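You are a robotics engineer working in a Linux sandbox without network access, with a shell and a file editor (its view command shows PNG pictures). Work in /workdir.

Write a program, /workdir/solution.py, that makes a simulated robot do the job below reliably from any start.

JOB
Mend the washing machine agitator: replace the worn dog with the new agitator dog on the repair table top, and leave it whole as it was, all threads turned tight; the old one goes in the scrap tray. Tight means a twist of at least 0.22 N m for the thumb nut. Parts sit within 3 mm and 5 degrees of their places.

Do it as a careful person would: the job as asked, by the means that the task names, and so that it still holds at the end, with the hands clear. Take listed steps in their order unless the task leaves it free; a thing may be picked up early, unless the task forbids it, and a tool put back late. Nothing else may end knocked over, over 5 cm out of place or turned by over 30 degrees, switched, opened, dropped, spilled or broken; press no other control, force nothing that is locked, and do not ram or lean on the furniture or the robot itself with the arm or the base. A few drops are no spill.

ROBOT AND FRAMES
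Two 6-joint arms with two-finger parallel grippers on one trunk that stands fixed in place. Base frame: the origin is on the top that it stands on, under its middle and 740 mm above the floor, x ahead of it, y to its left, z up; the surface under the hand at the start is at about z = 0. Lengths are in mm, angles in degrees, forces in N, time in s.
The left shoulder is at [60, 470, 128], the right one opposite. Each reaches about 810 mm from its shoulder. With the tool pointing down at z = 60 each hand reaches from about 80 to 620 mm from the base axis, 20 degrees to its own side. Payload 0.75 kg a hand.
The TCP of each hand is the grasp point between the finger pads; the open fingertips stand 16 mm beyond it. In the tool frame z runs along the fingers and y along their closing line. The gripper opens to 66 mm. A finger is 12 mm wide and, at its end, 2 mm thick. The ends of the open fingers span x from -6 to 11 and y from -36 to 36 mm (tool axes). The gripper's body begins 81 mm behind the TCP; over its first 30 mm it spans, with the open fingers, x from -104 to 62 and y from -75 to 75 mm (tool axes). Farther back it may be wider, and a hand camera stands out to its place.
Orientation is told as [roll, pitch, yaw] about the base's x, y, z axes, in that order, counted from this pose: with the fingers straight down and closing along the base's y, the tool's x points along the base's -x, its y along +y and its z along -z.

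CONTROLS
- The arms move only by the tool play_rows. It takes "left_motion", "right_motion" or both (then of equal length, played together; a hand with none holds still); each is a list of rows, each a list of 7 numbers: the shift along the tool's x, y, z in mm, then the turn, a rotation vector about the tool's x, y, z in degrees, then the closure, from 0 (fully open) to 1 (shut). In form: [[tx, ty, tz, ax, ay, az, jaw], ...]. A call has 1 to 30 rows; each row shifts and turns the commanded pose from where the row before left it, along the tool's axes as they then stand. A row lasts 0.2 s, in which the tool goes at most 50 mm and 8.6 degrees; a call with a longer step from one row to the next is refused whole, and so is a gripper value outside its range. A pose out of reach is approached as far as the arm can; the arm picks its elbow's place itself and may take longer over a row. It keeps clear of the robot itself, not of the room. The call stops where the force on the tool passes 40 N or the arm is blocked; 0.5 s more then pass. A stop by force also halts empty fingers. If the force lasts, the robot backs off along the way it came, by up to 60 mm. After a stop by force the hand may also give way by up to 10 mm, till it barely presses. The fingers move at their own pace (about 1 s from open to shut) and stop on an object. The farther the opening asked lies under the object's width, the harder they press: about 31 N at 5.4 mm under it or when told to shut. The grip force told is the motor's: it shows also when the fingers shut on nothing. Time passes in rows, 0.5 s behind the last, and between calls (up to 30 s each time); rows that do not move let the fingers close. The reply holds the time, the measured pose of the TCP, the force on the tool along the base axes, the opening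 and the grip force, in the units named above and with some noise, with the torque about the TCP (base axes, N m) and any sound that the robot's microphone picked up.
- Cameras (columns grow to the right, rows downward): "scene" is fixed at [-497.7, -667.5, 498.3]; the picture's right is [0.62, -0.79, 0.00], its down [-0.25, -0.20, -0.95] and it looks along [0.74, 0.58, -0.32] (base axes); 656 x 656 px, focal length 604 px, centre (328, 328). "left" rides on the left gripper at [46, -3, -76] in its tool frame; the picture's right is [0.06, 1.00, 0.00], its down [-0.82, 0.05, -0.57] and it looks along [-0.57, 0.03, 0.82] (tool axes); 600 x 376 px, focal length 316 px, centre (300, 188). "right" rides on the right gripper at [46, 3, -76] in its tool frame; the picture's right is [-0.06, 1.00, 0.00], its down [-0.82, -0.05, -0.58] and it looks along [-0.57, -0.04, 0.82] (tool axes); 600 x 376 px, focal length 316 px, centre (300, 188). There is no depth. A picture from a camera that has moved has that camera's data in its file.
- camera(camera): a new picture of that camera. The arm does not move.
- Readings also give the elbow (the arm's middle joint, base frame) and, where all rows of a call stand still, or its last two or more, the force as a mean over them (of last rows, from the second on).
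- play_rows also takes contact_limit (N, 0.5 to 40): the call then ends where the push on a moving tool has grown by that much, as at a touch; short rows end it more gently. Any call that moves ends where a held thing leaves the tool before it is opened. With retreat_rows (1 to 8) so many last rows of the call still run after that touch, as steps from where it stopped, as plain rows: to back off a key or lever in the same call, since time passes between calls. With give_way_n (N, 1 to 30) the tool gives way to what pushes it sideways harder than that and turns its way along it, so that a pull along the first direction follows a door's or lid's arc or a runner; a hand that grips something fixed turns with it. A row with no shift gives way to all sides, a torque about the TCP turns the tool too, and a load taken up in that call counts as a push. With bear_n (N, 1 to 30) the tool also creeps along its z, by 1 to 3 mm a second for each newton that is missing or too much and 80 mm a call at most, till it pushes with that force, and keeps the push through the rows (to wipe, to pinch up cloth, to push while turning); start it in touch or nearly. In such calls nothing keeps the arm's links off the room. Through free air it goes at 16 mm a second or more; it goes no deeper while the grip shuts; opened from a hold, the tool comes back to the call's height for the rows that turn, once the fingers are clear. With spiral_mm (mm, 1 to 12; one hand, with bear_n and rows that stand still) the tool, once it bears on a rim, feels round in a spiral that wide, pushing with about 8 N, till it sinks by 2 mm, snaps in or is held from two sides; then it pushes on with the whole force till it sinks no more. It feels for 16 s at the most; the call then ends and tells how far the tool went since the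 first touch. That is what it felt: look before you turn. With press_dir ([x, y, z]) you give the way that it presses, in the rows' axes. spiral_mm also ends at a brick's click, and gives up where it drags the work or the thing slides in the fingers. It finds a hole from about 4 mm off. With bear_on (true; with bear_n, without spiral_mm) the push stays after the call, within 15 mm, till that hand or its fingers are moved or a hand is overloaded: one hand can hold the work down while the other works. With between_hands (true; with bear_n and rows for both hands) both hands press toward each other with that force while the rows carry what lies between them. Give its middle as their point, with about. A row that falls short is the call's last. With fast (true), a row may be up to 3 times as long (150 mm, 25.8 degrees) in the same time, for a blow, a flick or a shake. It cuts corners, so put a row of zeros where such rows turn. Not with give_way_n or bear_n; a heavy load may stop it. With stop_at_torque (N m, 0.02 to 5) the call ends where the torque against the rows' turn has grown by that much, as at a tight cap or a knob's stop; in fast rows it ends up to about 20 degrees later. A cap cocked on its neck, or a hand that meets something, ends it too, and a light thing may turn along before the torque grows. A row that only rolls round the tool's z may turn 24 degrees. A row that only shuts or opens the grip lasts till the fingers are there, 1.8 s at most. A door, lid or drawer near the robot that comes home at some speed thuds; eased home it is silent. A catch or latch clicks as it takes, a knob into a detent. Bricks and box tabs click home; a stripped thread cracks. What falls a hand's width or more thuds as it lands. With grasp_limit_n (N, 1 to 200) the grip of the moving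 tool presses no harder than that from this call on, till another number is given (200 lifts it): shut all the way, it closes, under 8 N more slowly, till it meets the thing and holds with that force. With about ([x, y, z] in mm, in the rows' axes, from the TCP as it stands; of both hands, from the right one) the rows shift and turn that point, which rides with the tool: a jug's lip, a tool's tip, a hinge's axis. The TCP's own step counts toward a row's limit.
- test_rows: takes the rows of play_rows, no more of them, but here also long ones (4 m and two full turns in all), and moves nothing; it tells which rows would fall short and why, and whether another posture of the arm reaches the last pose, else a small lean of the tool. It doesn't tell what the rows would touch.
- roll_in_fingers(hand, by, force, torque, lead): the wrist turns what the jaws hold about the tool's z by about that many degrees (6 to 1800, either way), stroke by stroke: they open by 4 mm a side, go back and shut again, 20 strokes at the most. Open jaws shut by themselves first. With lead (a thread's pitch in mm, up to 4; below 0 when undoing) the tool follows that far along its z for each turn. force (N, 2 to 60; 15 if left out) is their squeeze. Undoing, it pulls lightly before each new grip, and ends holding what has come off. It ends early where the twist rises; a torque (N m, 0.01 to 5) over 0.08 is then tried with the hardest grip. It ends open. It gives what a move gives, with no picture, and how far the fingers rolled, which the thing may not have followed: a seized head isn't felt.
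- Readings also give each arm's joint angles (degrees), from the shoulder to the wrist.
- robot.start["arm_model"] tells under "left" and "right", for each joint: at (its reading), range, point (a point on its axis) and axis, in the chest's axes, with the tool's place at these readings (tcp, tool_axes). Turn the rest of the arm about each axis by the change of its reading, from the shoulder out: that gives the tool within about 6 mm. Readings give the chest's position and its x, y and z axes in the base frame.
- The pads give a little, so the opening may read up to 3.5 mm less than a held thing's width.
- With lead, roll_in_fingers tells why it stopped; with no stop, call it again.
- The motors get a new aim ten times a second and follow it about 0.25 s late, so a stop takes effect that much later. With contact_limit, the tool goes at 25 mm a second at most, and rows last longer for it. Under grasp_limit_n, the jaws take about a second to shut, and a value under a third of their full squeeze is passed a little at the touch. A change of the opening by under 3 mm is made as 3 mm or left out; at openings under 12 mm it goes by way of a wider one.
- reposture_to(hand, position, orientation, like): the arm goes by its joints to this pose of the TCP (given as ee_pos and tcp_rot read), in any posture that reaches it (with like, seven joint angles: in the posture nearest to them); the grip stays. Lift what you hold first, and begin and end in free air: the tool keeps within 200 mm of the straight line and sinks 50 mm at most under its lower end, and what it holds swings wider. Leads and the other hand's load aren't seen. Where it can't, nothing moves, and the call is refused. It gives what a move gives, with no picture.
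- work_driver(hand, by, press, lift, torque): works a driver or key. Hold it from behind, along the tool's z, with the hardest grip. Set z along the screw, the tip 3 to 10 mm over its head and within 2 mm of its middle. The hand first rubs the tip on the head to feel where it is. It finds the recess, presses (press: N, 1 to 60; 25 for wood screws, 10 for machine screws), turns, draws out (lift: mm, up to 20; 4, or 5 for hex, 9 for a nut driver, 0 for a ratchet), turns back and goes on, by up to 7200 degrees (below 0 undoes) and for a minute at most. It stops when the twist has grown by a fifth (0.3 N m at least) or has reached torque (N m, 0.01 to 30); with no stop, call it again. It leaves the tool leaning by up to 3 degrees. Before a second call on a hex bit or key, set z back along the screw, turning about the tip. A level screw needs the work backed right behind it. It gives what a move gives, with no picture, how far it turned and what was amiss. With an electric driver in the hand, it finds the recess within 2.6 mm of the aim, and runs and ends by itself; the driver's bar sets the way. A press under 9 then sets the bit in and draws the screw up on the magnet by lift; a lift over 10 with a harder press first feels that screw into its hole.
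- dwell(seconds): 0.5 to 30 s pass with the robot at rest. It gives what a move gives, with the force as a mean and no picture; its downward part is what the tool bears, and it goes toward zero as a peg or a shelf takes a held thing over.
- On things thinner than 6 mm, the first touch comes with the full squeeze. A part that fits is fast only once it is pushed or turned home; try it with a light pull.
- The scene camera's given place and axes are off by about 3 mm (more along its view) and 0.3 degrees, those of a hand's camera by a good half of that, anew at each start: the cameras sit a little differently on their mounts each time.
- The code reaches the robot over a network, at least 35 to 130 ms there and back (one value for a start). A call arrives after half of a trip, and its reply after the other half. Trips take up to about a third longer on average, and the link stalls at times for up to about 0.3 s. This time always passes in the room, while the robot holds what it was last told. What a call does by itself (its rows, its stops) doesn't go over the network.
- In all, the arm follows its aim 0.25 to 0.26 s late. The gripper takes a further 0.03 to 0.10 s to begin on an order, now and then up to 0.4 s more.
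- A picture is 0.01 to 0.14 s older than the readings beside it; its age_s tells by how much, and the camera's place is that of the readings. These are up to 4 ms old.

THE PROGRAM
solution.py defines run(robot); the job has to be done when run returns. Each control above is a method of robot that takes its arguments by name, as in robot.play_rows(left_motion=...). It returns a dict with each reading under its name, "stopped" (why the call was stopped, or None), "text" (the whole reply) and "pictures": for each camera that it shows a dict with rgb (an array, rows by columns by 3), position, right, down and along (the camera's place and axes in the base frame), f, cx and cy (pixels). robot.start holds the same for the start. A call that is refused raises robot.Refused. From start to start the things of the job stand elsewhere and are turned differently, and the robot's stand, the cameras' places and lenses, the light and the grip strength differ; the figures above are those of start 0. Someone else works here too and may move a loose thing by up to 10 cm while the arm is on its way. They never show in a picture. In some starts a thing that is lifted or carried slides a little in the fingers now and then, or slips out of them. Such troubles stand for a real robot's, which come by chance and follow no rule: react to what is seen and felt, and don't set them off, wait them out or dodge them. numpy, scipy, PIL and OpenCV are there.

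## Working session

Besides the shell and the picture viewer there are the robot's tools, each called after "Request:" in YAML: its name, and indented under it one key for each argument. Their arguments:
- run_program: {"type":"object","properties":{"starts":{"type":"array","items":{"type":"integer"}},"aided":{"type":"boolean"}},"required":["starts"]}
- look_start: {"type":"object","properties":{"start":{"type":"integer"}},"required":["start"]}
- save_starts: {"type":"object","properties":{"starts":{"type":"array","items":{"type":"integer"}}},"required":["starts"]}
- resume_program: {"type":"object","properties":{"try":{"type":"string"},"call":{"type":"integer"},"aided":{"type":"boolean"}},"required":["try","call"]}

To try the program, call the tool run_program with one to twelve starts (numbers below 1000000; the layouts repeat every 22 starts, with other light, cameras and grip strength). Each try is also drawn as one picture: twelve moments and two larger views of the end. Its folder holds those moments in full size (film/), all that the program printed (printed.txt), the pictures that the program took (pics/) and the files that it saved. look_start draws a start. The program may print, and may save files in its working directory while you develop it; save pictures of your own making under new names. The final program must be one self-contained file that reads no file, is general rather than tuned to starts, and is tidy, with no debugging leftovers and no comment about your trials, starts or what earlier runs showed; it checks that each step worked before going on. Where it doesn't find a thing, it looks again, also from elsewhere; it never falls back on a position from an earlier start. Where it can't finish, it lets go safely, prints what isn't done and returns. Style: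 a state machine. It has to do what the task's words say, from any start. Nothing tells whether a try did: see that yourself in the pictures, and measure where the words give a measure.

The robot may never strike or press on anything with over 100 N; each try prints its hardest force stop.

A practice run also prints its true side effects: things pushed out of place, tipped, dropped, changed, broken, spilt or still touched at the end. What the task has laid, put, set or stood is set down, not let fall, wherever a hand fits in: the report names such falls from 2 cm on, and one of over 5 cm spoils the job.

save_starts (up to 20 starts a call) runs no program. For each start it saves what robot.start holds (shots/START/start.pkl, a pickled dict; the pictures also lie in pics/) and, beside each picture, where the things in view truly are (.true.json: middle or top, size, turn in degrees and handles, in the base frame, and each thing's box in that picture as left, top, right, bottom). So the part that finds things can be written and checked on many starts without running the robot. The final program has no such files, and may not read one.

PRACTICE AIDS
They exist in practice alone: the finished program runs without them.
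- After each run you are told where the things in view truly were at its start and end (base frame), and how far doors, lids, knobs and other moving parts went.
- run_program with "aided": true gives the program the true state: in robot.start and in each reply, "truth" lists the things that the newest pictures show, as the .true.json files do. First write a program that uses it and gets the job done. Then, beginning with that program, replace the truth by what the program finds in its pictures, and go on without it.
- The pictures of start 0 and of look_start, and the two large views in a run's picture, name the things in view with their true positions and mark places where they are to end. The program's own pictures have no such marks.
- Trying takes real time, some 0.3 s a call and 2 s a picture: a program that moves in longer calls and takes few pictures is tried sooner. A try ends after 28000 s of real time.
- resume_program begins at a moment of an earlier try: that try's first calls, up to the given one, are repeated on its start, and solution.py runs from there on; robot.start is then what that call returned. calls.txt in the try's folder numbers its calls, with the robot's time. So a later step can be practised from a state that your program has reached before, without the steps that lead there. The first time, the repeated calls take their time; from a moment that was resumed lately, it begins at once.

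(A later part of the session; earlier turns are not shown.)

View /workdir/tmp/m.png

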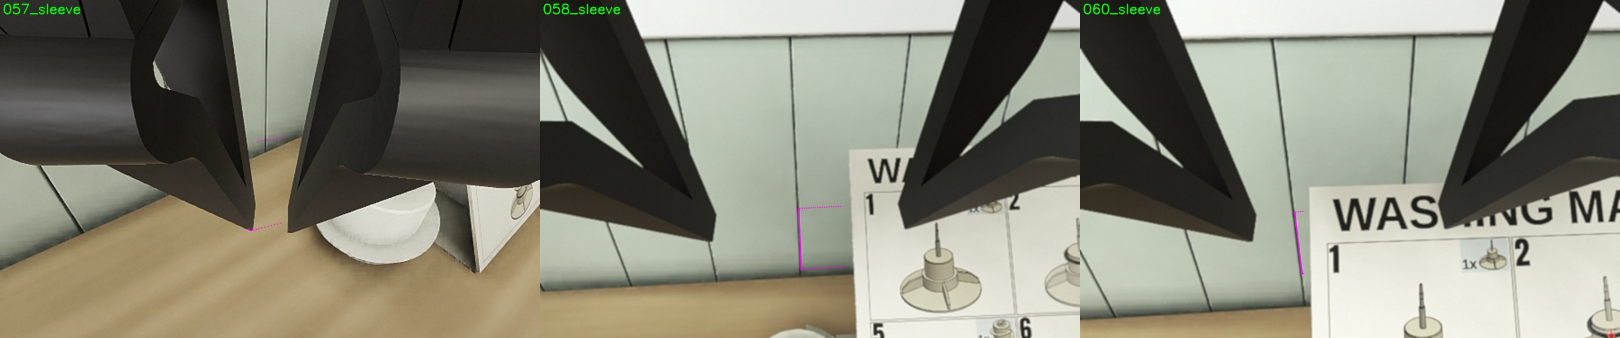

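```bash
cd /workdir && wc -l src/*.py && cat src/a_geometry.py src/b_kinematics.py src/c_shapes.py
```

```text
  126 src/a_geometry.py
   43 src/b_kinematics.py
  142 src/c_shapes.py
  196 src/d_vision.py
  202 src/e_arm.py
   57 src/f_calibration.py
  389 src/g_room.py
  159 src/h_scout.py
  225 src/i_fitter.py
  215 src/j_job.py
 1754 total
"""Replace the worn dog of a washing machine agitator.

The arms calibrate themselves on the agitator, slide it to where a hand can work straight down on it, take it
apart, change the dog, put it together and slide it back. Lengths are in mm and angles in degrees.
"""
import collections
import contextlib
import copy
import enum
import functools
import itertools
import re

import cv2
import numpy as np
from scipy.optimize import least_squares
from scipy.spatial import cKDTree
from scipy.spatial.transform import Rotation

inv, norm = np.linalg.inv, np.linalg.norm


class Failure(Exception):
    """The job cannot go on."""


class Blocked(Failure):
    """An arm cannot get where it is to go."""


class Lost(Failure):
    """A thing is not where it should be."""

    def __init__(self, thing, trouble):
        super().__init__(f'the {thing.name} {trouble}')
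        self.thing = thing


# ---------------------------------------------------------------- poses (4 x 4 matrices, or stacks of them)

def shift(x=0., y=0., z=0.):
    place = np.stack(np.broadcast_arrays(x, y, z), -1)
    pose = np.zeros(place.shape[:-1] + (4, 4)) + np.eye(4)
    pose[..., :3, 3] = place
    return pose


def turn(axis, angle):
    angle, i, j = np.radians(angle), (axis + 1) % 3, (axis + 2) % 3
    pose = np.zeros(np.shape(angle) + (4, 4)) + np.eye(4)
    pose[..., i, i] = pose[..., j, j] = np.cos(angle)
    pose[..., j, i], pose[..., i, j] = np.sin(angle), -np.sin(angle)
    return pose


def twist(step):
    """The pose made of a shift and a rotation vector."""
    step = np.array(step, float)
    pose = shift(step[..., 0], step[..., 1], step[..., 2])
    pose[..., :3, :3] = Rotation.from_rotvec(step[..., 3:], degrees=True).as_matrix()
    return pose


def untwist(pose):
    return np.concatenate([pose[..., :3, 3], Rotation.from_matrix(pose[..., :3, :3]).as_rotvec(degrees=True)], -1)


def nudge(pose, step):
    """The pose shifted along the base axes and turned about its own origin."""
    moved = twist(step) @ pose
    moved[..., :3, 3] = pose[:3, 3] + np.asarray(step)[..., :3]
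    return moved


def offset(pose, origin):
    """The step that nudges origin onto pose."""
    return np.concatenate([(pose - origin)[..., :3, 3], untwist(pose @ inv(origin))[..., 3:]], -1)


def carry(pose, points):
    return np.asarray(points) @ np.swapaxes(pose[..., :3, :3], -1, -2) + pose[..., None, :3, 3]


def upright(x, y, z=0., yaw=0.):
    return shift(x, y, z) @ turn(2, yaw)


def yaw_of(pose):
    return np.degrees(np.arctan2(-pose[..., 0, 1], pose[..., 1, 1]))


def tilt_of(pose):
    return np.degrees(np.arccos(np.clip(pose[..., 2, 2], -1, 1)))


def lies(pose):
    """Whether a thing in that pose is on its side."""
    return pose[..., 2, 2] < 0.7


def settled(pose):
    """The pose of a thing at rest: unless it is on its side, it stands straight."""
    return pose if lies(pose) else upright(*pose[:3, 3], yaw_of(pose))


def apart(pose, other):
    return norm(pose[..., :2, 3] - other[..., :2, 3], axis=-1)


def lattice(*axes):
    """All combinations of the values on the axes, one to a row."""
    return np.stack(np.meshgrid(*axes, indexing='ij'), -1).reshape(-1, len(axes)).astype(float)


def span(reach, step):
    return np.arange(-int(reach / step), int(reach / step) + 1) * step


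def spread(rows, count):
    """At most count of the rows, evenly picked."""
    return rows[np.linspace(0, len(rows) - 1, min(len(rows), count)).astype(int)]


def shifts(across, step, up=0., rise=1.):
    """A grid of steps without a turn."""
    return lattice(span(across, step), span(across, step), span(up, rise), [0], [0], [0])
# ---------------------------------------------------------------- arm kinematics, counted from the shoulder

UPPER_ARM, FOREARM, HAND = np.array([59.5, 0, 300]), 300., 199.7
DOWN = np.diag([-1., 1, -1, 1])


def links(joints):
    """The poses of elbow, wrist and tool."""
    q = np.moveaxis(np.asarray(joints), -1, 0)
    elbow = turn(2, q[0]) @ turn(1, q[1]) @ shift(*UPPER_ARM) @ turn(1, q[2])
    wrist = elbow @ shift(z=FOREARM) @ turn(2, q[3]) @ turn(1, q[4])
    return elbow, wrist, wrist @ turn(2, q[5]) @ shift(z=HAND)


def posture(tool):
    """The joint angles, elbow up, for a pose of the tool; not a number where it is out of reach."""
    wrist = tool[..., :3, 3] - HAND * tool[..., :3, 2]
    upper, reach = norm(UPPER_ARM), norm(wrist, axis=-1)
    slope = np.arctan2(np.hypot(wrist[..., 0], wrist[..., 1]), wrist[..., 2])
    with np.errstate(invalid='ignore'):
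        at_shoulder = np.arccos((upper ** 2 + reach ** 2 - FOREARM ** 2) / (2 * upper * reach))
        at_wrist = np.arccos((FOREARM ** 2 + reach ** 2 - upper ** 2) / (2 * FOREARM * reach))
    q1 = np.arctan2(wrist[..., 1], wrist[..., 0])
    q2 = slope - at_shoulder - np.arctan2(UPPER_ARM[0], UPPER_ARM[2])
    rest = turn(1, -np.degrees(slope + at_wrist)) @ turn(2, -np.degrees(q1)) @ tool
    q4 = np.arctan2(rest[..., 1, 2], rest[..., 0, 2])
    q5 = np.arccos(np.clip(rest[..., 2, 2], -1, 1))
    q6 = np.arctan2(rest[..., 2, 1], -rest[..., 2, 0])
    return np.degrees(np.stack([q1, q2, slope + at_wrist - q2, q4, q5, q6], -1))


def weight(joints):
    """The torque (N m) of the arm's own weight on each joint."""
    elbow, wrist, tool = links(joints)
    at_elbow, at_wrist = elbow[..., :3, 3], wrist[..., :3, 3]
    hand = 0.7 * ((tool @ [-8, 0, -105, 1])[..., :3] - at_wrist) + 5.64 * wrist[..., :3, 2]
    forearm = hand + 1.32 * (at_wrist - at_elbow)
    loads = [(elbow, 1, forearm + 2.14 * at_elbow), (elbow, 1, forearm), (elbow, 2, hand), (wrist, 1, hand),
             (tool, 2, hand)]
    torques = [9.81e-3 * np.cross(lever, link[..., :3, axis])[..., 2] for link, axis, lever in loads]
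    return np.stack([np.zeros_like(torques[0]), *torques], -1)


# ---------------------------------------------------------------- shapes of the parts

WOOD, PALE, SLATE, BLUE, RED, YELLOW, BROWN, STEEL = range(8)


class Shape:
    """What a camera sees of a thing: points on its edges (with their directions), points on its skin (with their
    colours), and the rings (inner and outer radius, bottom, top) and boxes that hide what lies behind them."""

    def __init__(self, edges=(), skin=(), rings=(), boxes=()):
        self.edges, self.skin = np.reshape(edges, (-1, 6)), np.reshape(skin, (-1, 4))
        self.rings, self.boxes = np.reshape(rings, (-1, 4)), list(boxes)

    def __add__(self, other):
        return Shape(np.r_[self.edges, other.edges], np.r_[self.skin, other.skin], np.r_[self.rings, other.rings],
                     self.boxes + other.boxes)

    def at(self, pose):
        """The shape moved within its assembly; rings stay on the axis."""
        edges = np.c_[carry(pose, self.edges[:, :3]), self.edges[:, 3:] @ pose[:3, :3].T]
        return Shape(edges, np.c_[carry(pose, self.skin[:, :3]), self.skin[:, 3]],
                     self.rings + np.array([0, 0, 1, 1]) * pose[2, 3],
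                     [(inward @ inv(pose), low, high) for inward, low, high in self.boxes])

    def hides(self, points, eye, skin=0.5):
        ray = eye - points + 1e-6
        hidden = np.zeros(len(points), bool)
        nearest = -(points[:, :2] * ray[:, :2]).sum(1) / (ray[:, :2] ** 2).sum(1)

        def radius(t):
            return norm(points[:, :2] + t[:, None] * ray[:, :2], axis=1)

        for inner, outer, bottom, top in self.rings:
            enter, leave = np.sort(np.clip(([[bottom + skin], [top - skin]] - points[:, 2]) / ray[:, 2], 0, 1), 0)
            hidden |= ((leave > enter) & (radius(np.clip(nearest, enter, leave)) < outer - skin)
                       & (np.maximum(radius(enter), radius(leave)) > inner + skin))
        for inward, low, high in self.boxes:
            ends = (np.array([low + skin, high - skin])[:, None] - carry(inward, points)) / (ray @ inward[:3, :3].T)
            hidden |= ends.max(0).min(1).clip(None, 1) > ends.min(0).max(1).clip(0)
        return hidden

    def distance(self, points):
        """How far the points lie outside the rings and boxes."""
        radius, z = np.hypot(points[..., 0], points[..., 1]), points[..., 2]
        gaps = [np.stack([radius - outer, z - top]) for _, outer, _, top in self.rings]
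        for inward, low, high in self.boxes:
            inside = carry(inward, points)
            gaps.append(np.moveaxis(np.maximum(low - inside, inside - high), -1, 0))
        return np.min([norm(gap.clip(0), axis=0) + gap.max(0).clip(None, 0) for gap in gaps], 0)

    def outline(self, eye):
        """The edges, with the lines along which the eye grazes the round sides."""
        edges, bearing = [self.edges], np.arctan2(eye[1], eye[0])
        for _, radius, bottom, top in self.rings:
            if top - bottom > 10 and norm(eye[:2]) > 1.2 * radius:
                for angle in bearing + np.array([-1, 1]) * np.arccos(radius / norm(eye[:2])):
                    x, y = radius * np.cos(angle), radius * np.sin(angle)
                    edges.append(lines((x, y, bottom), (x, y, top), step=3).edges)
        return np.vstack(edges)


def circle(radius, z, step=2.5):
    angle = np.linspace(0, 2 * np.pi, int(np.clip(2 * np.pi * radius / step, 16, 160)), endpoint=False)
    cos, sin = np.cos(angle), np.sin(angle)
    return np.c_[radius * cos, radius * sin, z + 0 * cos, -sin, cos, 0 * cos]


def lines(*corners, step=1.5):
    edges = []
    for start, end in zip(np.array(corners[:-1], float), np.array(corners[1:], float)):
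        length = norm(end - start)
        count = int(np.clip(round(length / step), 1, 20))
        edges += [[*(start + (end - start) * (i + 0.5) / count), *(end - start) / length] for i in range(count)]
    return Shape(edges)


def painted(tone, points):
    return Shape(skin=np.c_[points[:, :3], np.full(len(points), tone)])


def lathe(tone, rings, circles):
    """A round part: its solid rings, and the circles (radius, height) that show as edges."""
    skin = []
    for inner, outer, bottom, top in rings:
        rim = min(2., (outer - inner) / 2)
        skin += [circle(radius, top, 12) for radius in (inner + rim, outer - rim)]
        skin += [circle(outer, z, 12) for z in np.arange(bottom + 3, top - 2, 12)]
    return Shape(np.vstack([circle(*c) for c in circles]), rings=rings) + painted(tone, np.vstack(skin))


def block(x, y, bottom, top):
    """A solid box between the bounds on x and y."""
    return Shape(boxes=[(np.eye(4), np.array([x[0], y[0], bottom]), np.array([x[1], y[1], top]))])


def frame(x, y, z):
    """The edges of a level rectangle."""
    return lines(*[(x[i], y[j], z) for i, j in ((0, 0), (1, 0), (1, 1), (0, 1), (0, 0))])


def dog(tone, tooth):
    """Its three teeth point along x."""
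    teeth = [corner for y in (-9, -3, 3) for corner in ((5.7, y), (5.7 + tooth, y + 5))]
    skin = lattice(np.linspace(-6.9, 5.6, 5), np.linspace(-8.9, 8.9, 6), np.linspace(1, 21.9, 6))
    return sum([lines(*[(x, y, 22) for x, y in [(-7, -9), *teeth, (5.7, 9), (-7, 9), (-7, -9)]]),
                frame((-7, 5.7), (-9, 9), 0), block((5.7, 4.7 + tooth), (-9, 9), 7.5, 9.5),
                *[lines((x, y, 7.5), (x, y, 22), step=2.5) for x, y in teeth[1:]],
                *[lines((-7, y, 0), (-7, y, 22), step=2.5) for y in (-9, 9)]],
               block((-7, 5.7), (-9, 9), 0, 22) + painted(tone, skin))


def fourfold(shape):
    return sum((shape.at(turn(2, angle)) for angle in (90, 180, 270)), shape)


CUP = lathe(BLUE, [(38, 42, 0, 51.5), (0, 38, 20, 41.4), (0, 15.2, 41.4, 70), (0, 12, 70, 73)],
            [(42, 51.4), (38, 51.8), (15.2, 69.9), (12.1, 73), (15.2, 41.4), (42, 0)])
NUT = lathe(RED, [(4.2, 16.5, 0, 18)], [(16.4, 17.6), (4.2, 18), (16.5, 1)])
RETAINER = lathe(SLATE, [(4.4, 45, 0, 5.2), (32.9, 37.1, 5.2, 12), (4.4, 20.1, 5.2, 20)],
                 [(45, 5.2), (32.9, 12.7), (37.1, 11.2), (20.1, 20), (4.35, 20)])
SLEEVE = lathe(PALE, [(15.8, 24, 81, 96), (15.8, 45, 70, 80.5), (41, 45, 0, 70)],
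               [(24, 96), (15.8, 96), (43, 81.6), (45, 79.3), (45, 0)])
NEW_DOG, WORN_DOG = dog(YELLOW, 4.3), dog(BROWN, 1.3)
BASE = lathe(PALE, [(0, 110, 0, 6), (0, 47, 6, 55), (40, 48, 55, 60), (0, 40.4, 60, 107)],
             [(110, 6), (110, 0), (48, 60), (48, 55)])
STUD = Shape(rings=[(0, 5.5, 112, 156), (0, 4, 156, 189), (0, 3, 189, 210)])
DISC = lathe(SLATE, [(0, 38.4, 107, 112)], [(38.4, 112)])
POCKET = (lines((8, -9.9, 5.7), (-8, -9.9, 5.7), (-8, 9.9, 5.7), (8, 9.9, 5.7))
          + lines((8, -12.6, 5.7), (-10.7, -12.6, 5.7), (-10.7, 12.6, 5.7), (8, 12.6, 5.7))
          + frame((8, 10.4), (-10, 10), 4))
POCKETS = upright(0, 0, 112, np.arange(4) * 90) @ shift(27.35)
CARRIER = sum((NEW_DOG.at(pocket) for pocket in POCKETS[1:]), DISC + STUD + fourfold(POCKET.at(POCKETS[0])))
TRAY = (frame((-64.7, 64.7), (-49.7, 49.7), 21) + frame((-62, 62), (-47, 47), 21.5) + block((-58, 58), (-43, 43), 0, 3)
        + painted(STEEL, lattice(span(48, 12), span(33, 11), [4]))
        + painted(WOOD, np.vstack([lattice(span(60, 20), [-75, 75], [0]), lattice([-90, 90], span(40, 20), [0])])))
BOARD = (frame((-210, 210), (0, 295), 0) + block((-210, 210), (0, 295), -60, 0)
         + painted(PALE, lattice(span(195, 39), np.linspace(12, 280, 8), [0])))
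LEAFLET = (BOARD.at(shift(y=-96) @ turn(0, 64))
           + painted(WOOD, lattice(span(200, 40), [-112, -135], [0]))
           + painted(WOOD, lattice([-260, -230, 230, 260], [-90, -60, -30], [0])))
FIXTURES = [(Shape(rings=[(0, 48, 0, 75)]) + block((-22, 22), (-22, 22), 0, 900).at(shift(z=70) @ turn(1, -17)),
             shift()), *[(Shape(rings=[(0, 105, 0, 25), (0, 70, 0, 90)]), shift(60, y)) for y in (-470, 470)]]
```

```bash
cd /workdir && cat src/d_vision.py src/e_arm.py
```

```text
# ---------------------------------------------------------------- finding shapes in pictures

class Fit(collections.namedtuple('Fit', 'pose edges colour information', defaults=(None, 0., -1., None))):
    """With the share of the edges that were found, the colours' agreement, and the information on the pose."""

    @property
    def good(self):
        return self.edges > 0.4 and self.edges + self.colour > 0.6

    @property
    def merit(self):
        return self.edges + self.colour / 4


def ramp(value, zero, one):
    return np.clip((value - zero) / (one - zero), 0, 1)


# How well a pixel suits each tone, from its warmth, redness and lightness beyond those of the table top.
TONES = {
    WOOD: lambda warm, red, light: ramp(warm, -0.26, -0.02) * ramp(warm, 0.45, 0.3) * ramp(red, 0.22, 0.14),
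    PALE: lambda warm, red, light: ramp(warm, -0.02, -0.26) * ramp(warm, -0.65, -0.45) * ramp(light, -1.1, -0.7),
    SLATE: lambda warm, red, light: ramp(warm, -0.25, -0.4) * ramp(warm, -1.2, -0.9) * ramp(light, 0.1, -0.15),
    BLUE: lambda warm, red, light: ramp(warm, -0.45, -0.7),
    RED: lambda warm, red, light: ramp(red - 0.6 * warm, 0.1, 0.22) * ramp(red, 0.08, 0.2),
    YELLOW: lambda warm, red, light: ramp(warm - 2.5 * red, 0.25, 0.5) * ramp(warm, 0.1, 0.3),
    BROWN: lambda warm, red, light: ramp(red, -0.1, 0.16) * ramp(red, 0.6, 0.45) * ramp(light, -0.1, -0.35),
    STEEL: lambda warm, red, light: ramp(warm, -0.02, -0.26) * ramp(warm, -0.7, -0.5) + ramp(red, 0.15, 0.3)}


class View:
    """A picture from a hand's camera. Its pose follows the arm's calibration."""

    def __init__(self, arm, picture):
        self.arm, self.rgb, self.gap = arm, picture['rgb'], arm.gap
        self.focal, self.centre = picture['f'], np.array([picture['cx'], picture['cy']]) - 0.5
        self.joints = posture(inv(arm.shoulder) @ camera_pose(picture) @ inv(arm.mount))
        self.place()
        self.inside = np.pad(np.ones(np.subtract(self.rgb.shape[:2], 8), np.float32), 4)
        covered = np.zeros(self.rgb.shape[:2], np.uint8)
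        for side in (1, -1):
            corners = self.pixels((FINGER + [0, arm.gap / 2, 0]) * [1, side, 1], self.tool)
            cv2.fillConvexPoly(covered, cv2.convexHull(corners.astype(np.int32)), 1)
        self.clear = self.inside * (1 - cv2.dilate(covered, np.ones((7, 7))))

    def place(self):
        self.tool = self.arm.tool(self.joints)
        self.pose = self.tool @ self.arm.eye

    def pixels(self, points, pose=np.eye(4)):
        seen = carry(inv(self.pose) @ pose, points)
        return seen[..., :2] / np.maximum(seen[..., 2:], 1) * self.focal + self.centre

    @staticmethod
    def sample(image, pixels, method=cv2.INTER_LINEAR):
        pixels = np.clip(pixels, -9, 2000).astype(np.float32)
        return cv2.remap(image, pixels[..., 0], pixels[..., 1], method)

    def eye(self, pose):
        return (inv(pose) @ self.pose)[:3, 3]

    def grain(self, shape, pose):
        """The length of a pixel at the shape."""
        return norm(self.eye(pose) - shape.skin[:, :3].mean(0)) / self.focal

    @functools.lru_cache(2)
    def hues(self):
        red, green, blue = np.moveaxis(np.log(cv2.GaussianBlur(self.rgb.astype(np.float32), (0, 0), 1) + 6), -1, 0)
        return np.stack([red - blue, red - green, green], -1)

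    @functools.lru_cache(8)
    def tone(self, tone):
        """From -1 to 1, how well each pixel suits the tone; 0 where it is covered, or dark and dull."""
        warm, red, light = np.moveaxis(self.hues() - self.arm.wood, -1, 0)
        known = self.clear * np.maximum(ramp(light, -1.45, -1.05), ramp(abs(warm + 0.3), 0.35, 0.55))
        return (2 * np.minimum(TONES[tone](warm, red, light), 1) - 1) * known

    @functools.lru_cache(4)
    def slopes(self, blur):
        """The products of the picture's slopes across and down."""
        if blur:
            return cv2.GaussianBlur(self.slopes(0), (0, 0), blur)
        level = cv2.GaussianBlur(np.sqrt(self.rgb.astype(np.float32) + 4) * 16, (0, 0), 0.7)
        level = 0.55 * level + 0.45 * level.mean(2, keepdims=True)
        across, down = (cv2.Scharr(level, -1, *order) / 32 for order in ((1, 0), (0, 1)))
        return np.stack([(across * across).mean(2), (across * down).mean(2), (down * down).mean(2)], -1)

    def contrast(self, pixels, normals, blur=0):
        """How steeply the picture changes along the normals, from 0 to 1."""
        method = cv2.INTER_LINEAR if blur else cv2.INTER_CUBIC
        xx, xy, yy = np.moveaxis(self.sample(self.slopes(blur), pixels, method), -1, 0)
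        x, y = normals[..., 0], normals[..., 1]
        slope = np.sqrt(np.maximum(xx * x * x + 2 * xy * x * y + yy * y * y, 0))
        return slope / (slope + 4 * (1 + blur) ** 0.5)

    def open_to(self, points, pose, blockers):
        """Which of the points no other shape hides."""
        seen = np.ones(len(points), bool)
        for shape, place in blockers:
            seen &= ~shape.hides(carry(inv(place) @ pose, points), self.eye(place), -0.5)
        return seen

    def edges(self, shape, pose, blockers=(), covered_too=False):
        """The points of the edges in view, and the edges' normals in the picture."""
        eye = self.eye(pose)
        edges = shape.outline(eye)
        pixels = self.pixels(edges[:, :3], pose)
        along = self.pixels(edges[:, :3] + edges[:, 3:], pose) - pixels
        seen = self.open_to(edges[:, :3], pose, blockers) & ~shape.hides(edges[:, :3], eye)
        between_fingers = abs(carry(inv(self.tool) @ pose, edges[:, :3])[:, 1]) < self.gap / 2 + 1.5
        seen &= covered_too | (self.sample(self.clear + self.inside, pixels[None])[0] > 1.9 - between_fingers)
        normals = along[:, ::-1] * [1, -1] / (norm(along, axis=1, keepdims=True) + 1e-9)
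        return edges[seen, :3], normals[seen]

    def colour(self, shape, poses, like=None, blockers=()):
        """For each pose, from -1 to 1, how well the skin's colours agree; what cannot be seen counts 0.
        Only that skin counts which faces the camera at the pose like."""
        skin, total = shape.skin, np.zeros(len(poses))
        if like is not None:
            skin = skin[~shape.hides(skin[:, :3], self.eye(like)) & self.open_to(skin[:, :3], like, blockers)]
        tones, counts = np.unique(skin[:, 3], return_counts=True)
        for tone, share in zip(tones, counts ** 0.5 / sum(counts ** 0.5)):
            points = spread(skin[skin[:, 3] == tone, :3], 1 + int(120 * share))
            for first in range(0, len(poses), 4000):
                part = slice(first, first + 4000)
                total[part] += share * self.sample(self.tone(tone), self.pixels(points, poses[part])).mean(1)
        return total

    def scores(self, shape, poses, like, blur, blockers=()):
        """For each pose, how well edges and colours agree with the picture."""
        points, normals = (spread(rows, 240) for rows in self.edges(shape, like, blockers, covered_too=True))
        score = 0.15 * self.colour(shape, poses, like, blockers)
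        for first in range(0, len(poses) if len(points) else 0, 4000):
            part = slice(first, first + 4000)
            pixels = self.pixels(points, poses[part])
            clear = self.sample(self.clear, pixels)
            score[part] += ((self.contrast(pixels, normals, blur) - 0.2) * clear).sum(1) / np.sqrt(
                len(points) * np.maximum(clear.sum(1), 1))
        return score

    def search(self, shape, pose, steps, blur, blockers=(), yaws=(0,)):
        """The best of the poses that the turns and the steps lead to; the least turn if in doubt."""
        starts = nudge(pose, np.outer(yaws, np.eye(6)[5]))
        scores = np.array([self.scores(shape, nudge(start, steps), start, blur, blockers) - abs(yaw) / 3000
                           for start, yaw in zip(starts, yaws)])
        start, step = np.unravel_index(scores.argmax(), scores.shape)
        return nudge(starts[start], steps[step])

    def measure(self, pixels, normals, window):
        """How far along each normal the nearest clear edge lies, and its merit (0 where there is none)."""
        walk = span(window + 1, 0.5)
        profile = self.contrast(pixels[:, None] + normals[:, None] * walk[:, None], normals[:, None])
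        before, here, after, walk = profile[:, :-2], profile[:, 1:-1], profile[:, 2:], walk[1:-1]
        merit = here * ((here >= before) & (here > after) & (here > 0.22)) * np.exp(-(walk / window) ** 2 / 2)
        peak = np.arange(len(pixels)), merit.argmax(1)
        bend = np.minimum(before - 2 * here + after, -1e-6)[peak]
        return walk[peak[1]] + np.clip((before - after)[peak] / bend / 4, -0.5, 0.5), merit[peak]

    def refine(self, shape, pose, expected, slack, blockers=(), windows=(3, 2.5, 2, 1.5, 1.5), axes=np.eye(4)):
        """Draws the edges onto the picture's. slack is how far, along and about the axes, the pose may lie from the
        expected one."""
        prior = np.kron(np.eye(2), axes[:3, :3]) / slack
        prior = prior @ prior.T
        for window in windows:
            points, normals = self.edges(shape, pose, blockers)
            if len(points) < 25:
                return Fit()
            pixels = self.pixels(points, pose)
            miss, merit = self.measure(pixels, normals, window)
            rates = ((self.pixels(points, nudge(pose, np.eye(6) * 0.01)) - pixels) * normals).sum(2).T / 0.01
            step = np.zeros(6)
            for _ in range(4):
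                trust = merit / (1 + ((miss - rates @ step) / (window / 3)) ** 2) * 400 / max(len(points), 100)
                information = rates.T @ (rates * trust[:, None])
                step = np.linalg.solve(information + prior, rates.T @ (trust * miss) - prior @ offset(pose, expected))
            pose = nudge(pose, step)
        found = np.mean((merit > 0) & (abs(miss - rates @ step) < 0.9))
        return Fit(pose, found, self.colour(shape, pose[None], pose, blockers)[0], information)

    def find(self, shape, pose, reach, twirl, blockers):
        """Fits a shape that rests within reach of the pose, turned by twirl at most. Seen from the side, it may also
        be higher or lower than it should; lying on its side, it may slope as well."""
        grain, height, eye = self.grain(shape, pose), pose[2, 3], (self.pose - pose)[:3, 3]
        step, sideways = max(reach / 6, 2 * grain), ramp(eye[2] / norm(eye), 0.6, 0.4)
        steps, slope = shifts(reach, step, 12 * sideways, step), 0.2 + 5 * lies(pose)
        pose = self.search(shape, pose, steps, step / grain / 2, blockers, span(twirl, 7.5))
        while step > 1.5 * grain:
            step, twirl = step / 2, min(twirl, 4)
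            pose = self.search(shape, pose, shifts(3 * step, step, 2, 2), step / grain / 2, blockers, span(twirl, 2))
        expected = shift(z=height - pose[2, 3]) @ pose
        return self.refine(shape, pose, expected, (10, 10, 0.8 + slope + 5 * sideways, slope, slope, 0.1 + twirl),
                           blockers)

    def shows(self, points, blockers):
        """Which of the points lie in the picture, with nothing in front of them."""
        return self.open_to(points, shift(), blockers) & (self.sample(self.clear, self.pixels(points)[None])[0] > 0.9)
# ---------------------------------------------------------------- one arm

SAG = np.array([0, -0.145, -0.12, -0.85, -0.1, 0])  # degrees for each N m that the motors give way
FLEX = np.array([0, 0, 0, -0.3, -0.28, -3.0])  # degrees for each N m that the links bend beyond the readings
FRICTION, FRICTION_BY_LOAD = np.array([0.3, 0.02, 0.4, 0.12, 0.07, 0.29]), np.array([0, 0.088, 0, 0, 0, 0])
LOWEST, HIGHEST = np.array([-60, -60, 22, -100, 15, -172]), np.array([75, 68, 165, 100, 123, 172])
FINGER = np.array([(6.5, 0, 17), (-5, 0, 17), (6.5, 2.5, 17), (-17, 0, -55), (25, 25, -56), (-17, 60, -55),
                   (22, 60, -58)])
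FINGER_BALLS = np.array([(0, 0, 10, 6), (0, 3, -8, 12), (0, 7, -30, 20), (0, 12, -55, 27)])
HAND_BALLS = np.array([(0, -55, -85, 27), (0, 0, -85, 27), (0, 55, -85, 27), (52, 0, -84, 26), (-80, 0, -115, 32),
                       (-45, 0, -120, 28), (0, 0, -140, 40), (0, 0, -200, 50)])
WIDEST = 66.
LIGHT_PULL = 10.  # N, as read: more than the joints' friction, too little to lift the agitator


def camera_pose(picture):
    pose = shift(*picture['position'])
    axes = np.transpose([picture[axis] for axis in ('right', 'down', 'along')])
    pose[:3, :3] = Rotation.from_matrix(axes).as_matrix()
    return pose


class Arm:
    """Moves the true tool, as far as the calibration knows it, in spite of soft joints and friction."""

    def __init__(self, robot, side):
        self.robot, self.side, self.sign = robot, side, 1 if side == 'left' else -1
        self.shoulder = shift(60, 470 * self.sign, 128)
        self.errors = np.zeros(12)  # of the six joints' zeros, and of the camera's seat
        self.load = self.hold = None  # the thing in the fingers, and its pose in the tool's frame
        self.closure = 0.
        self.wood = None  # the hues of the table top in this hand's camera
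        self.heard = []  # the sounds that this arm's moves have made
        self.note(robot.start)
        self.resume()
        self.mount = inv(self.shoulder @ links(self.joints)[2]) @ camera_pose(robot.start['pictures'][side])

    def note(self, reply):
        roll, pitch, yaw = reply[self.side + '_tcp_rot']
        reading = upright(*reply[self.side + '_ee_pos'], yaw) @ turn(1, pitch) @ turn(0, roll) @ DOWN
        self.joints = posture(inv(self.shoulder) @ reading)
        self.gap, self.lift = reply[self.side + '_finger_gap'], reply[self.side + '_force'][2]
        self.torque = reply[self.side + '_torque'][2]
        self.heard += re.findall(r'heard: (\w+)', reply['text'])

    def resume(self):
        """Takes the command up again from where the arm stands."""
        self.command = links(self.joints + SAG * weight(self.joints))[2]
        self.trim, self.bias = np.zeros(6), np.zeros(6)

    def tool(self, joints):
        return self.shoulder @ links(joints + self.errors[:6] + FLEX * weight(joints))[2]

    @property
    def pose(self):
        return self.tool(self.joints)

    @property
    def eye(self):
        return twist(self.errors[6:]) @ self.mount

    def solve(self, pose):
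        joints = posture(inv(self.shoulder) @ pose) - self.errors[:6]
        return joints - FLEX * weight(joints)

    def leeway(self, joints):
        """How far the joints are from their nearest limit; below 0 where the arm cannot go."""
        inward = joints * [-self.sign, 1, 1, 1, 1, 1]
        return np.nan_to_num(np.minimum(inward - LOWEST, HIGHEST - inward).min(-1), nan=-99)

    def send(self, commands, **options):
        """Plays the commanded poses; tells whether a stop that was asked for ended them."""
        poses, stop = [self.command], None
        for command in commands:
            step = untwist(inv(poses[-1]) @ command)
            count = int(max(norm(step[:3]) / 48, norm(step[3:]) / (8.2 if norm(step[3:5]) > 1e-5 else 23))) + 1
            poses += list(poses[-1] @ twist(np.linspace(0, 1, count + 1)[1:, None] * step))
        for first in range(0, len(poses) - 1, 30):
            leg = np.array(poses[first:first + 31])
            rows = [[*step.round(4).tolist(), self.closure] for step in untwist(inv(leg[:-1]) @ leg[1:])]
            reply = self.robot.play_rows(**{self.side + '_motion': rows}, **options)
            self.command = leg[-1]
            self.note(reply)
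            stop = reply['stopped'] or ('out of reach' if 'out of reach' in reply['text'] else None)
            if stop:
                self.resume()
                break
        if self.load and self.gap < self.load.width - 6:
            raise Lost(self.load, 'has left the fingers')
        if stop and not options:
            raise Blocked(f'the {self.side} arm was stopped: {stop}')
        return bool(stop)

    def follow(self, path, touching=False):
        """Runs through the postures, leading each joint by its friction. In free air it learns from the miss."""
        last, way, ways = self.joints, np.zeros(6), []
        for joints in path:
            moved = abs(joints - last) > 0.03
            way, last = np.where(moved, np.sign(joints - last), way), np.where(moved, joints, last)
            ways.append(way)
        torques, sweep = weight(path), abs(path[-1] - self.joints)
        self.trim = self.bias + (self.trim - self.bias) * np.exp(-sweep / 1.5)
        rest = path + SAG * torques + self.trim
        commands = rest + np.array(ways) * (FRICTION + FRICTION_BY_LOAD * abs(torques))
        if touching:
            self.send(links(commands)[2])
            return
        self.send(links(np.vstack([commands, commands[-1], commands[-1], rest[-1]]))[2])
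        self.trim = self.trim - np.clip(self.joints - path[-1], -2, 2) * np.where(way != 0, 0.8, 0.5)
        self.bias = self.bias + (self.trim - self.bias) * 0.3 * (sweep > 1)

    def line(self, start, goal, step=25.):
        move, spin = goal[:3, 3] - start[:3, 3], untwist(inv(start) @ goal) * [0, 0, 0, 1, 1, 1]
        count = int(max(norm(move) / step, norm(spin) / 6)) + 1
        share = np.arange(1, count + 1)[:, None] / count
        return self.solve(shift(*(move * share).T) @ start @ twist(spin * share))

    def arc(self, start, goal):
        """The postures of a move by the joints."""
        ends = self.solve(np.array([start, goal]))
        if np.isnan(ends).any():
            return ends
        fine = np.linspace(*ends, 30)
        tools = self.tool(fine)
        steps = untwist(inv(tools[:-1]) @ tools[1:])
        count = int(29 * max(norm(steps[:, :3], axis=1).max() / 35, norm(steps[:, 3:], axis=1).max() / 7)) + 1
        return np.linspace(*ends, count + 1)[1:]

    def go(self, goal, step=25., touching=False):
        path = self.line(self.pose, goal, step)
        if self.leeway(path).min() < min(-1., self.leeway(self.joints) - 0.5):
            raise Blocked(f'the {self.side} arm cannot reach far enough')
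        self.follow(path, touching)

    def rise(self, height, step=25.):
        self.go(shift(z=height) @ self.pose, step)

    def settle(self, goal, within=0.8, tries=5):
        """Creeps onto the goal, with as few joints as will do."""
        scale = np.array([within, within, 1, 0.6, 0.6, 0.7])
        for _ in range(tries):
            miss = offset(self.pose, goal) / scale
            if max(norm(miss[:2]), *abs(miss)) < 1:
                return
            rates = np.array([offset(tool, goal) / scale - miss for tool in self.tool(self.joints + np.eye(6) / 10)]).T
            for used in ([3, 4], [3, 4, 5], [1, 3, 4], [2, 3, 4], [0, 3, 4, 5], [1, 2, 3, 4], range(6)):
                change = np.zeros(6)
                change[used] = -np.linalg.lstsq(rates[:, used], miss, rcond=None)[0]
                if abs(miss + rates @ change).max() < 0.8:
                    break
            self.follow((self.joints + change / 10)[None])

    def lower(self, goal, step):
        """Goes straight down to the goal, step by step till something bears; tells how far above it that was."""
        drop = self.pose[2, 3] - goal[2, 3]
        for height in np.linspace(drop, 0, int(abs(drop) / step) + 2)[1:]:
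            self.follow(self.solve(shift(z=height) @ goal)[None], touching=True)
            before, drop = drop, self.pose[2, 3] - goal[2, 3]
            lagging = drop - height > 2.8 and before - drop < 0.3 * step
            if self.lift > (6 if lagging else 16):
                break
        return drop

    def pull(self, force):
        """Pulls up step by step, with that force at most; tells whether the hand came along with nothing heavy
        hanging on it, and else goes back."""
        start = self.pose
        for height in range(3, 22, 3):
            self.follow(self.solve(shift(z=height) @ start)[None], touching=True)
            if self.lift < -force:
                break
            if self.lift > -LIGHT_PULL and self.pose[2, 3] > start[2, 3] + 5:
                return True
        self.go(start, 2, touching=True)
        return False

    def relax(self):
        self.follow(self.joints[None], touching=True)

    def spin(self, angle, advance=0., step=20., **options):
        """Turns the tool about its own axis, clockwise from above, and moves it on like a screw."""
        share = np.linspace(0, 1, int(abs(angle) / step) + 2)[1:]
        return self.send(self.command @ shift(z=advance * share) @ turn(2, angle * share), **options)

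    def grip(self, gap):
        self.closure = float(np.clip(1 - gap / WIDEST, 0, 1))
        if gap:
            self.load = None
        self.send(self.command[None])

    def balls(self, joints, gap, load=None):
        """The middles and radii of balls that cover the forearm, the hand and its load."""
        elbow, _, tool = (self.shoulder @ link for link in links(joints + self.errors[:6]))
        fingers = [(FINGER_BALLS + [0, gap / 2, 0, 0]) * [1, side, 1, 1] for side in (1, -1)]
        hand = np.vstack([*fingers, HAND_BALLS])
        if load:
            hand = np.vstack([hand, np.c_[carry(self.hold, load.hull), np.zeros(len(load.hull))]])
        middles = np.concatenate([carry(tool, hand[:, :3]), carry(elbow, lattice([0], [0], [0, 80, 160, 240]))], -2)
        return middles, np.r_[hand[:, 3], np.full(4, 42)]

    def look(self):
        return View(self, self.robot.camera(camera=self.side)['pictures'][self.side])
```

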